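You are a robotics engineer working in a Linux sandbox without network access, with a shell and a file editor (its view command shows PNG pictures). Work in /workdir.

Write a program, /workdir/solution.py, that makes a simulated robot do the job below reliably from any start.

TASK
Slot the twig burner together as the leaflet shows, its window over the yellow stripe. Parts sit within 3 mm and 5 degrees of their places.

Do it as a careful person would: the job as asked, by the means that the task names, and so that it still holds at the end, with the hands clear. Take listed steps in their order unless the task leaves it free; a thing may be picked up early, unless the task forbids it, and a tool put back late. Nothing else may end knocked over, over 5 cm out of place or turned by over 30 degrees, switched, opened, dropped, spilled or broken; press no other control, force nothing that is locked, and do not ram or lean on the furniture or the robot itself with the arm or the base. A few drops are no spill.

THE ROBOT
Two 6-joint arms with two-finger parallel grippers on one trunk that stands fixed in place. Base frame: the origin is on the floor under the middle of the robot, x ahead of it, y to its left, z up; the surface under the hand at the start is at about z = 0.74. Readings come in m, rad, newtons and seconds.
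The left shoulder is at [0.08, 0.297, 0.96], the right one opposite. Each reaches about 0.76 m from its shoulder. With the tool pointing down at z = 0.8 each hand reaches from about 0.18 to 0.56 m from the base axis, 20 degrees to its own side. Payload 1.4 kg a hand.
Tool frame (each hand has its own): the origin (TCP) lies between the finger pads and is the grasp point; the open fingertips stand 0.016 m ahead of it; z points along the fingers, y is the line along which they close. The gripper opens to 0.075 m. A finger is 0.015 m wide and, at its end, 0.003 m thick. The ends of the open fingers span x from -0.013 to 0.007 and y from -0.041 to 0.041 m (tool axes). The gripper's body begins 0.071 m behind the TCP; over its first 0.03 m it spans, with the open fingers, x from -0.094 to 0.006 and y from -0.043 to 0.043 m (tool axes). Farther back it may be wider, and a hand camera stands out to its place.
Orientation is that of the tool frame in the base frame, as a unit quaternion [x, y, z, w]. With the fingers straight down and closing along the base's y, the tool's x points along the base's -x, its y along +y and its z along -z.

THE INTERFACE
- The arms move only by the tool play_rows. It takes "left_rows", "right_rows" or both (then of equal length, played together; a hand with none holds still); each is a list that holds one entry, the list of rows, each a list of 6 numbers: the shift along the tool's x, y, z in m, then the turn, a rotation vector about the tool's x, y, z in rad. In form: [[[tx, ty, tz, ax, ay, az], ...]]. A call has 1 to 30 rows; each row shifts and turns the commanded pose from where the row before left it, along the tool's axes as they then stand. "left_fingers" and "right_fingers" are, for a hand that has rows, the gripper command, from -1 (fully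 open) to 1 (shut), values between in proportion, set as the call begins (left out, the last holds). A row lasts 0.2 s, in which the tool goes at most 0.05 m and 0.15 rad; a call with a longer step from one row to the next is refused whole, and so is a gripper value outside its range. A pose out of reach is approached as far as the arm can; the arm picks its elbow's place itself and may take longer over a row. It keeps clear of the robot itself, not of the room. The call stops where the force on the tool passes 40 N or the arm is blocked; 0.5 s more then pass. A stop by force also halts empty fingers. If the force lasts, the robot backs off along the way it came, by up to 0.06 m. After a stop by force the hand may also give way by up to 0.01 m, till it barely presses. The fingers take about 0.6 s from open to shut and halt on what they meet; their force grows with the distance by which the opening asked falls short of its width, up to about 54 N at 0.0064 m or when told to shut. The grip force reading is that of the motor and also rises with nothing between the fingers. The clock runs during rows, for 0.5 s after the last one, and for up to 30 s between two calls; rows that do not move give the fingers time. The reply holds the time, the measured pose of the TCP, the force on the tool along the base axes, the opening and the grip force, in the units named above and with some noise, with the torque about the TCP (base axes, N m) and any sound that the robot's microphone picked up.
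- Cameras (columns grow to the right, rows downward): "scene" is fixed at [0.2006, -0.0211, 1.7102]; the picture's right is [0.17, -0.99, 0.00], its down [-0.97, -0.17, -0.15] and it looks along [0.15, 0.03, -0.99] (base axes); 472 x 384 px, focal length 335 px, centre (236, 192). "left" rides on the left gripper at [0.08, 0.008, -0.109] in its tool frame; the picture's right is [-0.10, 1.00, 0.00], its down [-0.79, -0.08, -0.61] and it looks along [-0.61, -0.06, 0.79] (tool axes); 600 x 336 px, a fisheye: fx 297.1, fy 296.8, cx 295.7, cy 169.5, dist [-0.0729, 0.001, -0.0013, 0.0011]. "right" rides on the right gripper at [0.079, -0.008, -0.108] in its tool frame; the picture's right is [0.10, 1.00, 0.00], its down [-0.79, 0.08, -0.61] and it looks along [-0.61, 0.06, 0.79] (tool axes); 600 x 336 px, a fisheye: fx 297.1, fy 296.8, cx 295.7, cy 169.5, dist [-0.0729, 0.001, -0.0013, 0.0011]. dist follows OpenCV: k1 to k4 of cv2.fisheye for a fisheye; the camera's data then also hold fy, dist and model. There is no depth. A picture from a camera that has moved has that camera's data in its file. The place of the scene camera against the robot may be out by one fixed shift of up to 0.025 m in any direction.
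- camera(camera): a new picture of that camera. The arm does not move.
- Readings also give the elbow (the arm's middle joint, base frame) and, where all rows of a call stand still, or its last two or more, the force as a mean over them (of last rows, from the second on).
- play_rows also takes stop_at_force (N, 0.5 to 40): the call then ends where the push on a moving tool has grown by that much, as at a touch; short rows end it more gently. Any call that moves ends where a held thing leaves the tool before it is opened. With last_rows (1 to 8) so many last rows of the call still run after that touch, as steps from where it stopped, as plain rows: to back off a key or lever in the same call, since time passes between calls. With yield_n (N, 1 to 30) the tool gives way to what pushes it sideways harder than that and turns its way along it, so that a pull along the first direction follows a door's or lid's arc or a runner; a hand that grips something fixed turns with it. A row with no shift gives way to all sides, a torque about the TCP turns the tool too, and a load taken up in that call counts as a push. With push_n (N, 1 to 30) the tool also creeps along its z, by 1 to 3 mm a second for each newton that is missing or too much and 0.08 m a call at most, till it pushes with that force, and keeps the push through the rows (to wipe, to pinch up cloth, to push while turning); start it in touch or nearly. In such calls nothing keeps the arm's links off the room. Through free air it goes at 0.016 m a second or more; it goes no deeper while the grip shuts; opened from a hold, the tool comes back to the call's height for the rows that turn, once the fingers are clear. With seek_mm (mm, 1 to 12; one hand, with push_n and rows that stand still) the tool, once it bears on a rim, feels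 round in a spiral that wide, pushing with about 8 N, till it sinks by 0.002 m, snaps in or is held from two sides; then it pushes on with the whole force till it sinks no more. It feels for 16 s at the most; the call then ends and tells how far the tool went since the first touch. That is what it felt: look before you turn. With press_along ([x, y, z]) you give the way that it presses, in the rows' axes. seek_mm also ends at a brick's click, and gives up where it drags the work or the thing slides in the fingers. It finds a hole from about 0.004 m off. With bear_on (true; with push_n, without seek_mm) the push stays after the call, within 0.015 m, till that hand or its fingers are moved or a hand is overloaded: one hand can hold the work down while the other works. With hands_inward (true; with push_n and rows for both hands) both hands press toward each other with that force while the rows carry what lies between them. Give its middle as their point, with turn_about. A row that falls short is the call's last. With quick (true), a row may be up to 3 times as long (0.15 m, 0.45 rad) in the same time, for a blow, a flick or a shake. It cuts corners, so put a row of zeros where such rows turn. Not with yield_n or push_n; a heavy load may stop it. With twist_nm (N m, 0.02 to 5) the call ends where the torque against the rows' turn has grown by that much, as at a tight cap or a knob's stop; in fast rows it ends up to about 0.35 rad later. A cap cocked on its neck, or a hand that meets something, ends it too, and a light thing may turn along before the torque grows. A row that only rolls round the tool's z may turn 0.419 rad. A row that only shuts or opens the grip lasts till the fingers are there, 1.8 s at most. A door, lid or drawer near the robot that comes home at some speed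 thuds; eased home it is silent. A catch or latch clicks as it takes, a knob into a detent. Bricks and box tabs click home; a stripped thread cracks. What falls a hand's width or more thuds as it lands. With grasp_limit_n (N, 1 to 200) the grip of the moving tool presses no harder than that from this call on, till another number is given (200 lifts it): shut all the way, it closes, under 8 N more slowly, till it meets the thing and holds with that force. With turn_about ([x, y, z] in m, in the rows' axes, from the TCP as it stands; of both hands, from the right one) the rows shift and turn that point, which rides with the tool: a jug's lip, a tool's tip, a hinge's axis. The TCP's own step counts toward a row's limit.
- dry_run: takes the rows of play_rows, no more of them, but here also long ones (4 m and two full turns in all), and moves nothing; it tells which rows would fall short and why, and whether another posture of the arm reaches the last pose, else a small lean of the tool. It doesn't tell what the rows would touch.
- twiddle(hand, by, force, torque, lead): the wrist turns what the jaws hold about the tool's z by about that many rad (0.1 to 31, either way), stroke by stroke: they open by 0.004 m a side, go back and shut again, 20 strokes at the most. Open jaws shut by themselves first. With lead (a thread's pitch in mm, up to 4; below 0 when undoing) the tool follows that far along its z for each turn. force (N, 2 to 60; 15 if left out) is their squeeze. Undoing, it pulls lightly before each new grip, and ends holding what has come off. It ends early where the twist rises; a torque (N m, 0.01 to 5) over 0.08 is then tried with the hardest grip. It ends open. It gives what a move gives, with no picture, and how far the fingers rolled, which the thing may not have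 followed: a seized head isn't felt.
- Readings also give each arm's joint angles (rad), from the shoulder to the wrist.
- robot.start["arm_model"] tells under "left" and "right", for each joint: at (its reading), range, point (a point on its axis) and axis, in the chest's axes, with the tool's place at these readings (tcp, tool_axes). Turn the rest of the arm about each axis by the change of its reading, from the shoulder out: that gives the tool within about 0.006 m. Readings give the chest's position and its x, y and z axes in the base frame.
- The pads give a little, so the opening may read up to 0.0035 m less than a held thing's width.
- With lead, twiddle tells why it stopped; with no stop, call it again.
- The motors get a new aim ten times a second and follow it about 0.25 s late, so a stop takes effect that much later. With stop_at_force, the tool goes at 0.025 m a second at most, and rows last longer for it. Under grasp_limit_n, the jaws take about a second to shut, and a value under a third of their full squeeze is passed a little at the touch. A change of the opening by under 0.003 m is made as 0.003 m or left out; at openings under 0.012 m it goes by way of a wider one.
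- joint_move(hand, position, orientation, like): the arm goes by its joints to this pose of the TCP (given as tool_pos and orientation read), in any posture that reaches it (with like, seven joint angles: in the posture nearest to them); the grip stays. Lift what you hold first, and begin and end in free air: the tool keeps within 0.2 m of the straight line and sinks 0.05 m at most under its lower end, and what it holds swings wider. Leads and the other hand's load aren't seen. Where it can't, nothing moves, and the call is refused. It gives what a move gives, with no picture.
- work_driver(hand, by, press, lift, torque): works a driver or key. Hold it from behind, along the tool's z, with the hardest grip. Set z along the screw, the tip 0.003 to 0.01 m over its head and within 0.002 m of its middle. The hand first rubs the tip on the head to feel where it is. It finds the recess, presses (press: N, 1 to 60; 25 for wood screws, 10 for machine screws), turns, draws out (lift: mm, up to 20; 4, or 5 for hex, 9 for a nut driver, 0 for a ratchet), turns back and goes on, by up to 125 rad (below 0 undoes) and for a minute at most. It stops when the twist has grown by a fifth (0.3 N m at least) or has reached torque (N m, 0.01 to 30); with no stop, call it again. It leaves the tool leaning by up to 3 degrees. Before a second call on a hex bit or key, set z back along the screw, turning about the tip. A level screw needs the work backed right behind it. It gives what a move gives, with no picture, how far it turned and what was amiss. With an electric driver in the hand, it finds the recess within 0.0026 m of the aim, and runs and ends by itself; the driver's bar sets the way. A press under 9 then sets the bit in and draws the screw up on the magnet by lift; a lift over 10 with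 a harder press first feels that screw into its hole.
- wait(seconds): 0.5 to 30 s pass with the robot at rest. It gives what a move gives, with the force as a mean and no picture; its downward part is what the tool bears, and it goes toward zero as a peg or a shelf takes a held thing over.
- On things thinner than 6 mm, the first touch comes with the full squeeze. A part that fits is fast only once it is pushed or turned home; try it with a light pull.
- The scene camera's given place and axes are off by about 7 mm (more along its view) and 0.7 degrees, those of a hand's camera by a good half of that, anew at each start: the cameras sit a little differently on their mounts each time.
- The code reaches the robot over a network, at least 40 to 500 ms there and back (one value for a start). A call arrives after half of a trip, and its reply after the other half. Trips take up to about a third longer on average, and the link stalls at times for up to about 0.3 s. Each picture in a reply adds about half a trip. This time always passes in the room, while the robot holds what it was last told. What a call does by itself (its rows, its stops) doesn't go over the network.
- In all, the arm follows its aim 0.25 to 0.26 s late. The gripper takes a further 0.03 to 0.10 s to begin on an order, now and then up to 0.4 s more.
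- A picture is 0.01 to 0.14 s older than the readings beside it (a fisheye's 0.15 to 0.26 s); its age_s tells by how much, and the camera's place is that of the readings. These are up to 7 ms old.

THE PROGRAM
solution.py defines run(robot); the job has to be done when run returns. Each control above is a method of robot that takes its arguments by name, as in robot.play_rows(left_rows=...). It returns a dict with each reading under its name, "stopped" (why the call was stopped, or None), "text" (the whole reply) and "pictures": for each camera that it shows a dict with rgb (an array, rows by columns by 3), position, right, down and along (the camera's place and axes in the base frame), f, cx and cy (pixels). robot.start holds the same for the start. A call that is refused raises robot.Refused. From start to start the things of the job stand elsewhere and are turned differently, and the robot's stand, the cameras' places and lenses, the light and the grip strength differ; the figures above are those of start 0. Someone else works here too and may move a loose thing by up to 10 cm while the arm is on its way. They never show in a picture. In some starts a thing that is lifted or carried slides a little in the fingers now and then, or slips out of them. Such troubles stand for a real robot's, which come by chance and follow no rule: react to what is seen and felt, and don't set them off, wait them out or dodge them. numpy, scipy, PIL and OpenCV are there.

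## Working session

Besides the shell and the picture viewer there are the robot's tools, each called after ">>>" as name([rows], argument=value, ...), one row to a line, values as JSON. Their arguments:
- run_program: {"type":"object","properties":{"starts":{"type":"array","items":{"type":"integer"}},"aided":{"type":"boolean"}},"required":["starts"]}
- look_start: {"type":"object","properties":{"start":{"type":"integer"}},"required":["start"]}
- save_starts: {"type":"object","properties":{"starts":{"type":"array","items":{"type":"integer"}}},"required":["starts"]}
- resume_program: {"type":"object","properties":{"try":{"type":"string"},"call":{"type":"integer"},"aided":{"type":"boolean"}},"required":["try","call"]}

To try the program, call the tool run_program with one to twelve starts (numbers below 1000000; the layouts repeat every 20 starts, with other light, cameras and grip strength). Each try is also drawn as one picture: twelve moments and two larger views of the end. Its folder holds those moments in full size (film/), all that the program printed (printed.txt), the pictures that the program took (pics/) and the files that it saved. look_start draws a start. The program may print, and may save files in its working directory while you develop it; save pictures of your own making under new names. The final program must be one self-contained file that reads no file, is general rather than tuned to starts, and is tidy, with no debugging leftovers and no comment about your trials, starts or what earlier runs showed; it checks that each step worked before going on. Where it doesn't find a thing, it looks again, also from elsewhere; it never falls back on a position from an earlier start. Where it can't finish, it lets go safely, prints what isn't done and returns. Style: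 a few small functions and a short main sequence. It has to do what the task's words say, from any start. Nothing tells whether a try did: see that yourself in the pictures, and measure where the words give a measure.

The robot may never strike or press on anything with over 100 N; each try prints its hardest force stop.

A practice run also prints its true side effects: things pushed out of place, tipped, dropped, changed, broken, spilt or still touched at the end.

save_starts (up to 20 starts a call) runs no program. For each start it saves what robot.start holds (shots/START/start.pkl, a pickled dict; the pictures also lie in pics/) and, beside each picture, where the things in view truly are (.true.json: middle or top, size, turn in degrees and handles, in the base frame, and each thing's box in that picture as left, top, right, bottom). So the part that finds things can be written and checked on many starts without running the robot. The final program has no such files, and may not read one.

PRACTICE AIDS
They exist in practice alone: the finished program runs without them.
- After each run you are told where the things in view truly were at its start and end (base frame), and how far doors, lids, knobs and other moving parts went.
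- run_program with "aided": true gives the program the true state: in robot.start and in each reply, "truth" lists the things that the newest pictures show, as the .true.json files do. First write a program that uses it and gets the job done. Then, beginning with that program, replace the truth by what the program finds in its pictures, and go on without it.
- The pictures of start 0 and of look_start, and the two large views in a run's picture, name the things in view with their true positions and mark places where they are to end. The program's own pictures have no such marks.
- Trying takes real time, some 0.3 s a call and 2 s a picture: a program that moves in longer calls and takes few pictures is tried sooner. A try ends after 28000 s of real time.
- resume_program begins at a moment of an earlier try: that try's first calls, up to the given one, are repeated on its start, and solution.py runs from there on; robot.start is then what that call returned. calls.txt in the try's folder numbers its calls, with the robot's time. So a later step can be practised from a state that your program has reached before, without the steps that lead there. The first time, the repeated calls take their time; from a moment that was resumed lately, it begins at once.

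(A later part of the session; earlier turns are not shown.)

```bash
cd /workdir && cat src/00_head.py src/10_shape.py src/15_parts.py src/20_picture.py
```

```text
from collections import namedtuple
from contextlib import suppress
from dataclasses import dataclass
from itertools import product

import cv2
import numpy as np
from scipy.linalg import block_diag
from scipy.ndimage import gaussian_filter1d
from scipy.sparse.csgraph import dijkstra
from scipy.spatial.transform import Rotation

MM, DEG = 1e-3, np.pi / 180
X, Y, Z = np.eye(3)
TABLE = 0.74
DOWN = np.diag([-1., 1, -1, 1])


class Trouble(Exception):
    """A step that could not be done."""


class Slip(Exception):
    """The held part has left the fingers."""


# ---------------------------------------------------------------- poses

def pose(shift=(0, 0, 0), turn=(0, 0, 0)):
    """A 4 x 4 pose from a shift and a rotation vector or matrix."""
    turn = np.asarray(turn, float)
    result = np.eye(4)
    result[:3, :3] = turn if turn.ndim == 2 else cv2.Rodrigues(turn)[0]
    result[:3, 3] = shift
    return result


def inverse(a):
    return np.linalg.inv(a)


def carry(a, points):
    """Points that are given in the frame `a`, in the frame that `a` is given in."""
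    return points @ a[:3, :3].T + a[:3, 3]


def raised(a, height):
    return pose(height * Z) @ a


def pointing(point, yaw, pitch):
    """A tool pose with the fingers down, pitched forward and then turned about the vertical (degrees)."""
    return pose(point, yaw * DEG * Z) @ pose(turn=-pitch * DEG * Y) @ DOWN


def step_of(a):
    """The shift and the rotation vector of a pose, as six numbers."""
    return np.r_[a[:3, 3], Rotation.from_matrix(a[:3, :3]).as_rotvec()]


def stepped(a, step):
    return a @ pose(step[:3], step[3:])


def adjoint(a):
    """Takes a small step in the frame `a` to the same motion in the frame that `a` is given in."""
    turn = a[:3, :3]
    return np.block([[turn, np.cross(a[:3, 3], turn.T).T], [np.zeros((3, 3)), turn]])


def between(a, b, count):
    """So many even steps on the straight way from one pose to another."""
    step = step_of(inverse(a) @ b)
    return [stepped(a, step * (k + 1) / count) for k in range(count)]


def unit(v):
    return v / (np.linalg.norm(v, axis=-1, keepdims=True) + 1e-12)


# ---------------------------------------------------------------- shapes (mm)

def rectangle(u0, u1, v0, v1):
    return [(u0, v0), (u1, v0), (u1, v1), (u0, v1)]


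def mirrored(half):
    """A symmetric outline from its right half, given from the bottom up."""
    return list(half) + [(-u, v) for u, v in half[::-1]]


def prism(outline, low, high, axes='xyz', holes=()):
    """The faces of an outline with holes that is drawn out along the last of the axes."""
    basis = np.array([np.eye(3)['xyz'.index(a)] for a in axes])
    loops = [np.array(outline, float)] + [np.array(hole[::-1], float) for hole in holes]
    below, above = ([np.c_[loop, np.full(len(loop), w)] @ basis for loop in loops] for w in (low, high))
    faces = [above, [loop[::-1] for loop in below]]
    for a, b in zip(below, above):
        faces += [[np.array([a[i - 1], a[i], b[i], b[i - 1]])] for i in range(len(a))]
    return faces if np.linalg.det(basis) > 0 else [[loop[::-1] for loop in face] for face in faces]


def block(x0, x1, y0, y1, z0, z1):
    return prism(rectangle(x0, x1, y0, y1), z0, z1)


class Shape:
    """Flat faces, which hide what lies behind them, and short pieces of their edges, which are looked for."""

    def __init__(self, faces, plain=(), piece=7):
        self.faces = faces
        loops = [(i, loop * MM) for i, face in enumerate(faces + list(plain)) for loop in face]
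        self.a = np.vstack([loop for _, loop in loops])
        self.b = np.vstack([np.roll(loop, -1, 0) for _, loop in loops])
        self.face = np.concatenate([np.full(len(loop), i) for i, loop in loops])
        self.first = np.flatnonzero(np.diff(self.face, prepend=-1))
        self.normal = unit(np.add.reduceat(np.cross(self.a, self.b), self.first))
        self.middle, self.half = (self.a.max(0) + self.a.min(0)) / 2, np.ptp(self.a, axis=0) / 2
        self.radius = np.linalg.norm(self.a - self.middle, axis=1).max()
        gap = np.abs(self.a[:, None] - self.b).sum(2) + np.abs(self.b[:, None] - self.a).sum(2)
        self.beside = np.where(gap.min(1) < 1e-7, self.face[gap.argmin(1)], -1)
        length = np.linalg.norm(self.b - self.a, axis=1) / MM
        flat = (np.sum(self.normal[self.face] * self.normal[self.beside], 1) > 0.97) & (self.beside >= 0)
        wanted = (self.face < len(faces)) & (self.face > self.beside) & (length > 1.5) & ~flat
        count = np.where(wanted, np.ceil(length / piece), 0).astype(int)
        self.edge = np.repeat(np.arange(len(count)), count)
        self.share = np.concatenate([(np.arange(n) + 0.5) / max(n, 1) for n in count])
        along = (self.b - self.a)[self.edge]
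        self.point = self.a[self.edge] + along * self.share[:, None]
        self.reach = along / count[self.edge, None] / 2

    def hides(self, eye, points):
        """Which of the points lie behind this shape, seen from the eye (all in its own frame)."""
        hidden = np.zeros(len(points), bool)
        rays = points - eye
        near = np.linalg.norm(np.cross(unit(rays), self.middle - eye), axis=1) < self.radius
        height = np.sum((eye - self.a[self.first]) * self.normal, 1)
        front = height > 0
        if not near.any() or not front.any():
            return hidden
        rays, use = rays[near], front[self.face]
        depth = -height[front] / np.minimum(rays @ self.normal[front].T, -1e-12)
        ahead = depth < 1 - 0.4 * MM / np.linalg.norm(rays, axis=1, keepdims=True)
        a, b = self.a[use] - eye, self.b[use] - eye
        across = np.cross(rays, (0.31, 0.52, 0.79))
        above_a, above_b = across @ a.T > 0, across @ b.T > 0
        crossing = (above_a != above_b) & ((rays @ np.cross(a, b).T > 0) == above_a)
        starts = np.flatnonzero(np.diff(self.face[use], prepend=-1))
        hidden[near] = (np.logical_xor.reduceat(crossing, starts, axis=1) & ahead).any(1)
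        return hidden


STRIPE = (-70.85, -60.85, -30, 30)


def sheet(half, holes=()):
    return Shape(prism(mirrored(half), -1.5, 1.5, 'xzy', holes), piece=6)


def foot_shape():
    holes = [rectangle(-41.6, 41.6, *y) for y in ((-43.2, -29.2), (-26.5, 26.5), (29.2, 43.2))]
    holes += [rectangle(-25.7, 25.7, y - 2, y + 2) for y in (-48.05, 48.05)]
    stripe = [np.c_[rectangle(*STRIPE), np.full(4, 12.05)]]
    return Shape(prism(rectangle(-75, 75, -75, 75), 0, 12, holes=holes) + [stripe], block(-44, 44, -52, 52, 0, 4))


def grate_shape():
    gaps = [rectangle(x - 3.5, x + 3.5, -22.3, 22.3) for x in (np.arange(6) - 2.5) * 12.7]
    top = prism(rectangle(-41, 41, -26, 26), 18, 24, holes=gaps)
    rails = prism(mirrored([(22.3, 18), (22.3, 0), (26, 0), (26, 24)]), -41, 41, 'yzx')
    return Shape(top[:2] + top[6:] + [face for face in rails if face[0][:, 2].min() < 18], piece=6)


def flue_shape():
    holes = [rectangle(-31, 31, -24.7, 24.7)] + [rectangle(-19, 19, y - 2.5, y + 2.5) for y in (-48, 48)]
    faces = prism(rectangle(-58, 58, -58, 58), 0, 3, holes=holes)
    for half, (low, high), axes in ((33.9, (24.7, 27.7), 'xzy'), (24.7, (31, 33.9), 'yzx')):
        wall = mirrored([(half, 3), (half, 20), (4, 20), (2, 16), (2, 12)])
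        faces += prism(wall, low, high, axes) + prism(wall, -high, -low, axes)
    return Shape(faces, piece=6)


def comb_shape(length, width, height, slots, gap):
    outline = [(-width / 2, 0), (width / 2, 0), (width / 2, height)]
    for y in sorted(slots, reverse=True):
        outline += [(y + gap / 2, height), (y + gap / 2, 6), (y - gap / 2, 6), (y - gap / 2, height)]
    return Shape(prism(outline + [(-width / 2, height)], -length / 2, length / 2, 'yzx'))


def hand_shape(opening):
    """The two fingers, whose edges are looked for, and the rest of the hand, which only hides things."""
    def ring(side, z, near, far):
        inner = opening / 2 + 0.2 - 0.052 * z
        return np.array([(7.35, inner, z), (7.35, opening / 2 + near, z), (0.922 * z - 17.2, opening / 2 + far, z),
                         (0.922 * z - 17.2, inner, z)]) * (1, side, 1)

    fingers, rest = [], block(-94, 8, -50, 50, -101, -66) + block(-78, -10, -34, 34, -270, -101)
    for side in (1, -1):
        rings = [ring(side, 13.9, 2.95, 2), ring(side, -12.6, 7.5, 3.5), ring(side, -50, 22.8, 8)]
        loops = [rings[0]] + [np.array([a[i], a[i - 1], b[i - 1], b[i]]) for a, b in zip(rings, rings[1:]) for i in range(4)]
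        fingers += [[loop[::side]] for loop in loops]
        rest += block(-90, 8, *sorted((side * (opening / 2 + 2), side * (opening / 2 + 24))), -66, -50)
    return Shape(fingers, rest + block(-20, 12, -65, 65, -80, -64) + block(68, 94, -20, 20, -135, -114), piece=4)


SIDE_PLATE = [(23, 0), (25, 3.5), (25, 7), (62, 7), (62, 117), (52, 117), (49.9, 111.5), (49.9, 62), (46.1, 62),
              (46.1, 111.5), (44, 117), (18, 117), (18, 120.4), (16.5, 124)]
END_PLATE = [(44.1, 0), (46.1, 5.5), (46.1, 55.3), (49.9, 55.3), (49.9, 5.5), (51.9, 0), (62, 0), (62, 110)]
WINDOW = mirrored([(22, 18), (22, 51), (11, 62)])
LOWER_BAR = [(28, 0), (30, 5), (50, 5), (56, 17), (56, 33), (3.9, 33), (2, 28), (2, 17)]
UPPER_BAR = [(2, 17), (2, 5), (3.9, 0), (22, 0), (24, 5), (50, 5), (56, 17), (56, 33)]



# ---------------------------------------------------------------- pictures

class Picture:
    """A picture with its lens."""

    def __init__(self, data):
        self.data = data
        axes = Rotation.from_matrix(np.array([data['right'], data['down'], data['along']]).T).as_matrix()
        self.given = pose(data['position'], axes)
        self.rgb = np.asarray(data['rgb'], np.float32)
        self.height, self.width = self.rgb.shape[:2]
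        pale = self.rgb.min(2) * (self.rgb.max(2) < 250)
        white = self.rgb[pale >= np.percentile(pale, 95)].mean(0) + 1
        red, green, blue = np.moveaxis(255 * (self.rgb / 255 * np.clip(white.mean() / white, 0.87, 1.15)) ** 2.2, 2, 0)
        tint = cv2.GaussianBlur(np.dstack([red - blue, red + blue - 2 * green]), (0, 0), 0.7)
        self.tones = np.dstack([(red + green + blue) / 3, tint[..., 0] * 0.7, tint[..., 1] * 0.3])

    def project(self, points):
        """Pixels of points that are given in the camera's frame."""
        d, flat = self.data, points[..., :2]
        if 'dist' not in d:
            return flat / np.maximum(points[..., 2:], 1e-3) * d['f'] + (d['cx'], d['cy'])
        radius = np.linalg.norm(flat, axis=-1, keepdims=True) + 1e-12
        angle = np.arctan2(radius, points[..., 2:])
        bent = angle * np.polyval(np.r_[d['dist'][::-1], 1], np.minimum(angle, 1.5) ** 2)
        return flat / radius * bent * (d['f'], d['fy']) + (d['cx'], d['cy'])

    def shows(self, pixels, border=3):
        u, v = pixels[..., 0], pixels[..., 1]
        inside = (u > border) & (v > border) & (u < self.width - 1 - border) & (v < self.height - 1 - border)
        if 'dist' in self.data:
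            inside &= np.hypot(u - self.data['cx'], v - self.data['cy']) < 296 - border
        return inside

    def read(self, image, pixels):
        flat = pixels.reshape(len(pixels), -1, 2).astype(np.float32)
        values = cv2.remap(image, flat, None, cv2.INTER_LINEAR, borderMode=cv2.BORDER_REPLICATE)
        return values.reshape(pixels.shape[:-1] + image.shape[2:])


class Edges:
    """The edge pieces of a shape that a picture should show, and the steps of tone found across each."""

    def __init__(self, picture, shape, place, others):
        """`place` is the shape's pose in the camera's frame; `others` lists shapes with such poses."""
        eye = inverse(place)[:3, 3]
        sight = unit(eye - shape.point)
        faces = np.c_[shape.face[shape.edge], shape.beside[shape.edge]]
        facing = np.where(faces >= 0, np.sum(shape.normal[faces] * sight[:, None], 2), -1)
        points = carry(place, shape.point)
        pixel = picture.project(points)
        along = picture.project(carry(place, shape.point + shape.reach)) - pixel
        keep = np.flatnonzero((facing.max(1) > 0.02) & picture.shows(pixel) & (np.linalg.norm(along, axis=1) > 1))
        for other, other_place in others:
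            back = inverse(other_place)
            keep = keep[~other.hides(back[:3, 3], carry(back, points[keep]))]
        self.picture, self.index, self.pixel, self.along = picture, keep, pixel[keep], along[keep]
        self.across = unit(self.along) @ np.array([[0, 1], [-1, 0]])
        moved = [picture.project(points[keep] + 1e-5 * axis) for axis in place[:3, :3].T]
        slope = np.stack([np.sum((m - self.pixel) * self.across, 1) / 1e-5 for m in moved], 1)
        self.slope = np.c_[slope, np.cross(shape.point[keep], slope)]

    def search(self, span, most=6):
        """Finds the strongest steps within `span` pixels of each piece."""
        offsets = np.arange(-np.ceil(span) - 3, np.ceil(span) + 3.1, 0.5)
        grid = (self.pixel[:, None, None] + offsets[:, None, None] * self.across[:, None, None]
                + np.linspace(-0.8, 0.8, 5)[:, None] * self.along[:, None, None])
        profile = self.picture.read(self.picture.tones, grid).mean(2)
        change = 2 * gaussian_filter1d(profile, 1.2, axis=1, order=1)
        size = np.linalg.norm(change, axis=2) * self.picture.shows(grid[:, :, 2], 1)
        level = 2.2 * gaussian_filter1d(profile[..., 0], 3, axis=1)[:, 1:-1] + 6
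        before, here, after = size[:, :-2], size[:, 1:-1], size[:, 2:]
        peaks = np.where((here > before) & (here >= after) & (before > 0) & (after > 0), here / level, 0)
        spot = offsets[1:-1] + 0.25 * (before - after) / np.minimum(before - 2 * here + after, -1e-9)
        order = np.argsort(-peaks, axis=1)[:, :most]
        self.size = np.take_along_axis(peaks, order, 1)
        self.offset = np.where(self.size > 0, np.take_along_axis(spot, order, 1), 1e3)
        self.worth = self.size ** 3 / (self.size ** 3 + 0.02 ** 3)
        self.worth *= np.sqrt(self.size / (self.size.max(1, keepdims=True) + 1e-9))

    def weights(self, steps, blur):
        miss = self.offset - (steps @ self.slope.T)[..., None]
        return miss, self.worth * np.exp(-0.5 * np.minimum((miss / blur) ** 2, 50))

    def match(self, spread, rng):
        """The step of the shape, drawn from the covariance `spread`, that best lays its edges on the picture's."""
        wide = np.sqrt(np.sum(self.slope @ spread * self.slope, 1))
        span = np.clip(3 * np.percentile(wide, 80), 3, 45)
        self.search(span, int(4 + span / 4))
        root = np.linalg.cholesky(spread + 1e-14 * np.eye(6))
        prior = np.linalg.inv(root @ root.T)
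        blur = np.clip(span / 10, 0.8, 2.5)
        line = np.arange(-span - 3, span + 3, 0.5)
        table = np.log1p(4 * np.sum(self.worth[:, None] * np.exp(-0.5 * ((self.offset[:, None] - line[:, None]) / blur) ** 2), 2))
        draws = rng.normal(size=(int(300 * span), 6))
        cell = np.clip((draws @ (self.slope @ root).T - line[0]) * 2 + 0.5, 0, len(line) - 1).astype(int)
        rough = table[np.arange(len(table)), cell].sum(1) / 4 - 0.5 * np.sum(draws ** 2, 1)
        steps = np.vstack([np.zeros(6), draws[np.argsort(-rough)[:30]] @ root.T])
        for blur in np.r_[np.geomspace(blur, 0.6, 7), 0.6, 0.6]:
            miss, near = self.weights(steps, blur)
            share = near / (near.sum(2, keepdims=True) + 0.15)
            firm = np.einsum('hn,ni,nj->hij', share.sum(2), self.slope, self.slope, optimize=True) / (2 * blur) ** 2
            pull = np.sum(share * miss, 2) @ self.slope / (2 * blur) ** 2 - steps @ prior
            steps = steps + np.linalg.solve(firm + prior, pull[..., None])[..., 0]
        miss, near = self.weights(steps, 0.6)
        score = np.log1p(4 * near.sum(2)).sum(1) / 4 - 0.5 * np.sum(steps @ prior * steps, 1)
        best = score.argmax()
        self.step, self.firm = steps[best], firm[best]
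        self.met = near[best].sum(1) / (near[best].sum(1) + 0.15)
```

```bash
cd /workdir && cat src/30_belief.py src/35_part.py src/40_arm.py
```

```text
# ---------------------------------------------------------------- what is known, and how well

def doubt(shift, turn):
    """Six standard deviations from one or three in mm and one or three in degrees."""
    return np.r_[np.broadcast_to(shift, 3) * MM, np.broadcast_to(turn, 3) * DEG]


class Belief:
    """A Kalman filter over the errors of the arms and of the bodies' poses."""

    def __init__(self):
        self.cover = np.zeros((0, 0))
        self.members = []

    def enrol(self, member, doubts):
        first = len(self.cover)
        self.cover = block_diag(self.cover, np.diag(np.square(doubts)))
        self.members.append(member)
        return np.arange(first, len(self.cover))

    def slopes(self, cells=(), values=None):
        """How six numbers change with each of the errors."""
        result = np.zeros((6, len(self.cover)))
        result[:, list(cells)] = np.eye(6, len(cells)) if values is None else values
        return result

    def spread(self, slopes):
        return slopes @ self.cover @ slopes.T

    def rewrite(self, cells, slopes, fresh):
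        """Makes the errors in these cells a linear function of all errors, plus a fresh covariance."""
        self.cover[cells] = slopes @ self.cover
        self.cover[:, cells] = self.cover @ slopes.T
        self.cover[np.ix_(cells, cells)] += fresh

    def learn(self, expect, seen, firm):
        """Takes in a pose seen with the information `firm`; `expect` gives the believed pose and its slopes."""
        total = np.zeros(len(self.cover))
        for _ in range(3):
            place, slopes = expect()
            gain = self.cover @ slopes.T @ np.linalg.solve(np.eye(6) + firm @ self.spread(slopes), firm)
            change = gain @ (slopes @ total - step_of(inverse(seen) @ place)) - total
            total += change
            for member in self.members:
                member.correct(change[member.cells])
        self.cover -= gain @ slopes @ self.cover
        self.cover = (self.cover + self.cover.T) / 2


class Body:
    """A rigid thing on the table or in a hand. Its frame lies under its middle, x along its length."""

    def __init__(self, belief, name, shape, wooden=False, stripe=None):
        self.belief, self.name, self.shape, self.wooden, self.stripe = belief, name, shape, wooden, stripe
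        self.holder, self.place = None, None
        self.cells = belief.enrol(self, np.zeros(6))

    def correct(self, step):
        if self.place is not None:
            self.place = stepped(self.place, step)

    @property
    def pose(self):
        return self.holder.tool @ self.place if self.holder else self.place

    @property
    def box(self):
        return self.pose @ pose(self.shape.middle), self.shape.half

    def slopes(self):
        own = self.belief.slopes(self.cells, adjoint(self.pose))
        return own + self.holder.slopes() if self.holder else own

    def put(self, place, doubts, on=None):
        """Believes it to be at this place in the base frame, or in the frame of the body that it stands on."""
        self.holder, self.place = None, place if on is None else on.pose @ place
        slopes = self.belief.slopes() if on is None else adjoint(inverse(self.place)) @ on.slopes()
        self.belief.rewrite(self.cells, slopes, np.diag(doubts ** 2))

    def slack(self, doubts):
        """The covariance of shifts and turns along its own axes or, if it is held, along those of the tool."""
        lever = adjoint(inverse(self.place) if self.holder else np.eye(4)) * doubts
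        return lever @ lever.T

    def loosen(self, doubts):
        self.belief.cover[np.ix_(self.cells, self.cells)] += self.slack(doubts)

    def hand_to(self, arm, place, doubts):
        """From now on it moves with this arm, at this place in the tool's frame."""
        self.holder, self.place, arm.held, arm.grasp = arm, place, self, arm.opening
        self.belief.rewrite(self.cells, self.belief.slopes(), self.slack(doubts))

    def leave_hand(self):
        now, slopes = self.pose, self.slopes()
        self.holder.held, self.holder, self.place = None, None, now
        self.belief.rewrite(self.cells, adjoint(inverse(now)) @ slopes, 0)


@dataclass(eq=False)
class Berth:
    """A place in the frame of a body, and how far it lies below its rim."""
    base: Body
    place: np.ndarray
    entry: float


class Part(Body):
    """A part of the burner. It waits in its `slot`, if it has one, and belongs on its `seat`; `berth` is the one
    of the two where it now stands, `home` is where it can be put back, and `failed` lists postures that did not work."""

    def __init__(self, belief, name, shape, seat, hold, spans, weight, corner=(0, 0), shifts=(0,), leans=(0,)):
        """In mm: `hold` is how far the fingertips reach below its top, `spans` its width between them at each
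        yaw of the hand and `corner` the point that goes in first."""
        super().__init__(belief, name, shape)
        self.seat, self.hold, self.spans, self.weight = seat, hold * MM, spans, weight
        self.corner, self.shifts, self.leans = np.r_[corner, 0] * MM, shifts, leans
        self.height, self.slot, self.home, self.berth, self.failed = 2 * shape.half[2], None, None, None, []

    @property
    def done(self):
        return self.berth is self.seat

    @property
    def stance(self):
        """Its pose without the small lean that a slot allows, which the closing fingers take out."""
        lean = np.arcsin(self.pose[2, 1])
        return self.pose @ pose(turn=-lean * X) if abs(lean) < 5 * DEG else self.pose

    def grip(self, yaw, pitch, shift):
        """The tool's pose in the part's frame."""
        tips = (max(7.3 * np.sin(pitch * DEG), -14 * np.sin(pitch * DEG)) + 14 * np.cos(pitch * DEG)) * MM
        level = self.height - self.hold + tips
        return pose(turn=yaw * DEG * Z) @ pointing(((shift - 4 * np.sin(pitch * DEG)) * MM, 0, level), 0, pitch)

    def leaning(self, lean):
        """A turn about the part's length, between the fingers."""
        pivot = (self.height - self.hold / 2) * Z
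        return pose(pivot, lean * DEG * X) @ pose(-pivot)

    def balls(self):
        """Balls that fill the part, in the frame that its place is given in."""
        radius = np.clip(self.shape.half.min() * 1.3, 10 * MM, 14 * MM)
        inner = np.maximum(self.shape.half - radius * 0.6, 0)
        spots = np.stack(np.meshgrid(*[np.linspace(-h, h, int(h / 0.013) + 1 + (h > 0)) for h in inner]), -1).reshape(-1, 3)
        return np.c_[carry(self.place, spots + self.shape.middle), np.full(len(spots), radius)]


def make_parts(belief, foot):
    """The parts in the leaflet's order."""
    def make(name, shape, seat, *args, **more):
        x, y, z, yaw, entry = seat
        return Part(belief, name, shape, Berth(foot, pose(np.array([x, y, z]) * MM, yaw * DEG * Z), entry * MM), *args, **more)

    liner, side = Shape(block(-41, 41, -6.5, 6.5, 0, 114)), sheet(SIDE_PLATE)
    return [make('fire grate', grate_shape(), (0, 0, 4, 0, 8), 13, [52], 2, (41, 26), (0, 15, -15), (0, 11, -11)),
            make('left liner', liner, (0, 36.2, 4, 0, 8), 24, [13], 2, (41, 6.5)),
            make('right liner', liner, (0, -36.2, 4, 0, 8), 24, [13], 2, (41, 6.5)),
            make('right side plate', side, (0, -48, 5, 0, 7), 10, [3], 3.2, (23, 1.5)),
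            make('left side plate', side, (0, 48, 5, 0, 7), 10, [3], 3.2, (23, 1.5)),
            make('plain plate', sheet(END_PLATE), (48, 0, 12, 90, 110), 16, [3], 3, shifts=(0, -12, 12)),
            make('window plate', sheet(END_PLATE, [WINDOW]), (-48, 0, 12, 90, 110), 16, [3], 3, shifts=(0, -12, 12)),
            make('flue top', flue_shape(), (0, 0, 122.5, 0, 7), 12, [55.4, 67.8], 3),
            make('lower pot bar', sheet(LOWER_BAR), (0, 0, 128, 0, 14), 14, [3], 0.7, shifts=(0, 20, 35, -20, -35)),
            make('upper pot bar', sheet(UPPER_BAR), (0, 0, 128, 90, 33), 14, [3], 0.7, shifts=(20, 35, -30, -40))]


def make_combs(belief, parts):
    """The combs, each with the y of the slot in which a part stands."""
    combs = []
    for name, size, gap, slots in (('liner comb', (90, 100, 24), 14.5, {1: 26, 2: -26}),
                                   ('plate comb', (130, 135, 32), 4.5, {3: 54, 4: 18, 5: -18, 6: -54}),
                                   ('bar comb', (70, 75, 18), 4.5, {8: 20, 9: -20})):
        combs.append(Body(belief, name, comb_shape(*size, slots.values(), gap), wooden=True))
        for index, y in slots.items():
            parts[index].berth = parts[index].slot = Berth(combs[-1], pose((0, y * MM, 6 * MM)), (size[2] - 6) * MM)
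    return combs


# ---------------------------------------------------------------- arms

JOINTS = [0, 1, 3, 4, 5, 6]
HAND_BALLS = np.array([(x, y, -80, 24) for x in (-75, -45, -12) for y in (-40, 0, 40)]
                      + [(-44, 0, -122, 38), (82, 0, -112, 22), (50, 0, -118, 12), (20, 0, -118, 12)]) * MM
FINGER_BALLS = np.array([(3, 1, 9, 7), (-1, 2, -4, 10), (-4, 5, -22, 13), (-24, 4, -24, 13),
                         (-8, 11, -46, 17), (-40, 9, -46, 17), (-70, 9, -56, 17)]) * MM


class Chain:
    """The joints of an arm. Its methods take many postures or poses at a time."""

    def __init__(self, start, side):
        model = start['arm_model'][side]
        chest = pose(start['chest position'], np.array(start['chest axes']).T)
        self.at, self.limits = np.array(model['at'])[JOINTS], np.array(model['range'])[JOINTS]
        self.points = carry(chest, np.array(model['point'])[JOINTS])
        self.axes = unit(np.array(model['axis'])[JOINTS] @ chest[:3, :3].T)
        self.tool = chest @ pose(model['tcp'], Rotation.from_matrix(np.array(model['tool_axes']).T).as_matrix())
        self.crossed = np.cross(self.axes[:, None], -np.eye(3))

    def forward(self, angles):
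        """The tool's pose, and a point on each joint's axis with its direction."""
        turn = (angles - self.at)[..., None, None]
        joints = np.zeros(angles.shape + (4, 4)) + np.eye(4)
        joints[..., :3, :3] += np.sin(turn) * self.crossed + (1 - np.cos(turn)) * (self.crossed @ self.crossed)
        joints[..., :3, 3] = self.points - np.einsum('...jab,jb->...ja', joints[..., :3, :3], self.points)
        for j in range(1, 6):
            joints[..., j, :, :] = joints[..., j - 1, :, :] @ joints[..., j, :, :]
        points, axes = (np.einsum('...jab,jb->...ja', joints[..., :3, :3], v) for v in (self.points, self.axes))
        return joints[..., 5, :, :] @ self.tool, points + joints[..., :3, 3], axes

    def solve(self, goals, near=None, bent=0):
        """The joint angles for these poses, less `bent`, and how far each posture stays from the ends of the range."""
        goals = np.asarray(goals)
        if near is None:
            ahead = goals[..., :3, 3] - self.points[0]
            heading = np.arctan2(ahead[..., 1], ahead[..., 0])
            facing = np.arctan2(-goals[..., 0, 1], goals[..., 1, 1])
            roll = (heading - facing + np.pi) % (2 * np.pi) - np.pi
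            near = np.stack([heading, roll], -1) @ np.eye(6)[[0, 5]] * self.axes[0, 2] + (0, 0.5, 1.5, 0.8, 1.57, 0)
        angles = np.zeros(goals.shape[:-2] + (6,)) + near
        for _ in range(20):
            tool, points, axes = self.forward(angles)
            turn = Rotation.from_matrix(goals[..., :3, :3] @ np.swapaxes(tool[..., :3, :3], -1, -2)).as_rotvec()
            miss = np.concatenate([goals[..., :3, 3] - tool[..., :3, 3], turn], -1)
            if np.abs(miss).max() < 1e-6:
                break
            rates = np.concatenate([np.cross(axes, tool[..., None, :3, 3] - points), axes], -1)
            step = np.linalg.solve(rates @ np.swapaxes(rates, -1, -2) + 1e-5 * np.eye(6), rates @ miss[..., None])[..., 0]
            angles += step / np.maximum(1, np.abs(step).max(-1, keepdims=True) / 0.4)
        stretch = np.linalg.norm(points[..., 3, :] - points[..., 1, :], axis=-1)
        full = np.linalg.norm(np.diff(self.points[1:4], axis=0), axis=1).sum()
        hand = np.einsum('...ab,nb->...na', tool[..., :3, :], [(0.085, 0, -0.115, 1), (-0.08, 0, -0.08, 1), (0, 0, 0, 1)])
        upper = np.linspace(points[..., 1, :] - 0.04 * Z, points[..., 2, :], 6)
        folded = np.linalg.norm(upper[..., None, :] - hand, axis=-1).min((0, -1))
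        angles = angles - bent
        room = np.minimum(angles - self.limits[:, 0], self.limits[:, 1] - angles).min(-1)
        room = np.minimum(room, 10 * np.minimum(full - stretch, folded - 0.09))
        return angles, np.where(np.abs(miss).max(-1) < 1e-4, room, -1)


class Arm:
    """An arm with its camera. `read` is the tool's pose as the motors tell it, `tool` as it is believed to be."""

    ERRORS = np.r_[np.full(6, 0.02),                    # joint offsets
                   0, 0.003, 0.004, 0.015, 0.02, 0.01,  # sag for each N m of weight
                   np.full(6, 0.001),                   # backlash
                   np.full(6, 0.0012),                  # what changes with each move
                   doubt(3, 0.3),                       # the shoulder's place
                   doubt((3, 3, 5), 0.3)]               # the camera's place

    def __init__(self, robot, belief, side):
        self.robot, self.belief, self.side, self.sign = robot, belief, side, 1 if side == 'left' else -1
        self.chain = Chain(robot.start, side)
        self.cells = belief.enrol(self, self.ERRORS)
        self.errors = np.zeros(len(self.cells))
        self.errors[12] = 0.002
        self.angles, self.lash, self.held, self.grasp = self.chain.at, np.zeros(6), None, 0
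        self.take(robot.start)
        self.aim = self.read
        self.mount = inverse(self.read) @ Picture(robot.start['pictures'][side]).given

    def correct(self, change):
        self.errors += change
        self.refresh()

    def bends(self, angles):
        """How the joints' true angles differ from these readings with each of the errors."""
        tool, points, axes = self.chain.forward(angles)
        centres = np.vstack([(points[1:3] + points[2:4]) / 2, points[4:], carry(tool, (-0.044, 0, -0.08)), tool[:3, 3]])
        weights = np.r_[15, 10, 5, 4, 7, self.held.weight if self.held else 0]
        torque = [axes[j] @ np.cross(centres - points[j], -Z)[max(j - 1, 0):].T @ weights[max(j - 1, 0):] for j in range(6)]
        return np.hstack([np.eye(6), np.diag(torque), np.diag(self.lash), np.eye(6)])

    def refresh(self):
        shoulder = pose(self.chain.points[0])
        self.base = stepped(shoulder, self.errors[24:30]) @ inverse(shoulder)
        bent, points, axes = self.chain.forward(self.angles + self.bend @ self.errors[:24])
        self.tool = self.base @ bent @ inverse(self.chain.forward(self.angles)[0]) @ self.read
        self.rates = np.hstack([np.c_[np.cross(points, axes), axes].T @ self.bend, adjoint(shoulder)])

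    def slopes(self):
        return self.belief.slopes(self.cells[:30], self.rates)

    def camera(self):
        """The camera's believed pose and its slopes."""
        place = stepped(self.tool @ self.mount, self.errors[30:])
        return place, self.slopes() + self.belief.slopes(self.cells[30:], adjoint(place))

    def take(self, reply):
        self.reply = reply
        self.opening = reply[self.side + '_width']
        self.shape = hand_shape(self.opening / MM)
        turn = Rotation.from_quat(reply[self.side + '_orientation']).as_matrix()
        self.arrive(pose(reply[self.side + '_tool_pos'], turn), np.array(reply[self.side + '_joint angles'])[JOINTS])

    def arrive(self, read, near):
        """Notes a new reading; the farther the joints went, the less of their last error holds."""
        angles = self.chain.solve(read, near)[0]
        went, self.angles, self.read = angles - self.angles, angles, read
        self.lash = np.clip(self.lash - went / 0.0022, -1, 1)
        kept = np.exp(-np.abs(went) / 0.01 - np.abs(went).max() / 0.03)
        passing, offsets = self.cells[18:24], self.cells[:6]
        self.errors[18:24] *= kept
        self.belief.rewrite(passing, self.belief.slopes(passing, np.diag(kept)), np.diag((1 - kept ** 2) * self.ERRORS[18:24] ** 2))
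        self.belief.cover[offsets, offsets] += np.abs(went) * 0.0015 ** 2
        self.bend = self.bends(angles)
        self.refresh()

    def posture(self, goal):
        """The readings of the joints at which the tool truly is at this pose."""
        angles = self.chain.solve(inverse(self.base) @ goal)[0]
        return angles - self.bends(angles) @ self.errors[:24]

    def postures(self, goals):
        """The same for many poses, more roughly, with the room that the joints have left."""
        return self.chain.solve(inverse(self.base) @ goals, bent=self.bend @ self.errors[:24])

    def play(self, aims, rest=1, opening=None, **options):
        """Plays one row to each of these poses and tells whether they all ran."""
        aims, lag = [self.aim] + list(aims), self.aim @ inverse(self.read)
        rows = [step_of(inverse(a) @ b).tolist() for a, b in zip(aims, aims[1:])] + [[0.] * 6] * rest
        if opening is not None:
            options[self.side + '_fingers'] = float(np.clip(1 - opening / 0.0375, -1, 1))
        for first in range(0, len(rows), 30):
            self.take(self.robot.play_rows(**{self.side + '_rows': [rows[first:first + 30]]}, **options))
            stopped, short = self.reply['stopped'], 'out of reach' in self.reply['text']
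            self.aim = self.read if stopped else lag @ self.read if short else aims[-1]
            if self.held and self.opening < self.grasp - 1.5 * MM:
                raise Slip
            if stopped or short:
                return False
        return True

    def sweep(self, aims, pace, turn=0.08, **options):
        """Takes the aim straight to each of these poses in turn."""
        way = [self.aim]
        for aim in aims:
            step = step_of(inverse(way[-1]) @ aim)
            way += between(way[-1], aim, int(max(np.linalg.norm(step[:3]) / pace, np.linalg.norm(step[3:]) / turn)) + 1)
        return self.play(way[1:], **options)

    def travel(self, postures, pace=0.035, **options):
        """Goes through these postures by the joints."""
        way, aims = [self.chain.solve(self.aim, self.angles)[0]] + list(postures), []
        if not self.held and np.abs(way[0] - self.angles).max() > 0.05:
            way[0], self.aim = self.angles, self.read
        for a, b in zip(way, way[1:]):
            tools = self.chain.forward(np.linspace(a, b, 9))[0]
            steps = np.array([step_of(step) for step in inverse(tools[:-1]) @ tools[1:]])
            need = max(np.linalg.norm(steps[:, :3], axis=1).max() / pace, np.linalg.norm(steps[:, 3:], axis=1).max() / 0.13)
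            aims += list(self.chain.forward(np.linspace(a, b, int(8 * need) + 2)[1:])[0])
        return self.play(aims, **options)

    def glide(self, goal, pace=0.015, **options):
        """Goes straight toward this pose, by as much as it now lacks."""
        angles = self.chain.solve(self.aim @ inverse(self.tool) @ goal, self.angles)[0]
        return self.sweep([self.chain.forward(np.clip(angles, *(self.chain.limits + (0.01, -0.01)).T))[0]], pace, **options)

    def settle(self, goal, within=1.2 * MM, tries=4):
        """Corrects what the soft joints leave over."""
        for _ in range(tries):
            miss = step_of(inverse(self.tool) @ goal)
            if np.linalg.norm(miss * (1, 1, 1, 0.08, 0.08, 0.08)) < within:
                break
            self.glide(goal)

    def grip(self, opening, **options):
        self.play([], rest=4, opening=opening, **options)

    def balls(self, angles, opening, truly=True):
        """Balls (x, y, z, radius) round the arm, the hand, its fingers and its load, in many postures:
        where they truly are, or where the robot takes them to be."""
        tool, points, _ = self.chain.forward(angles + truly * self.bend @ self.errors[:24])
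        finger = FINGER_BALLS + (0, opening / 2, 0, 0)
        hand = np.vstack([HAND_BALLS, finger, finger * (1, -1, 1, 1)] + ([self.held.balls()] if self.held and truly else []))
        links = [points[..., j, :] * (1 - t) + points[..., j + 1, :] * t for j in (1, 2) for t in np.arange(1, 6) / 5]
        links = np.stack(links[2:] + [points[..., 4, :]], -2)
        centres = np.concatenate([links, hand[:, :3] @ np.swapaxes(tool[..., :3, :3], -1, -2) + tool[..., None, :3, 3]], -2)
        radii = np.r_[np.full(links.shape[-2], 0.046), hand[:, 3]]
        centres = carry(self.base, centres) if truly else centres
        return np.concatenate([centres, np.broadcast_to(radii[:, None], centres.shape[:-1] + (1,))], -1)
```

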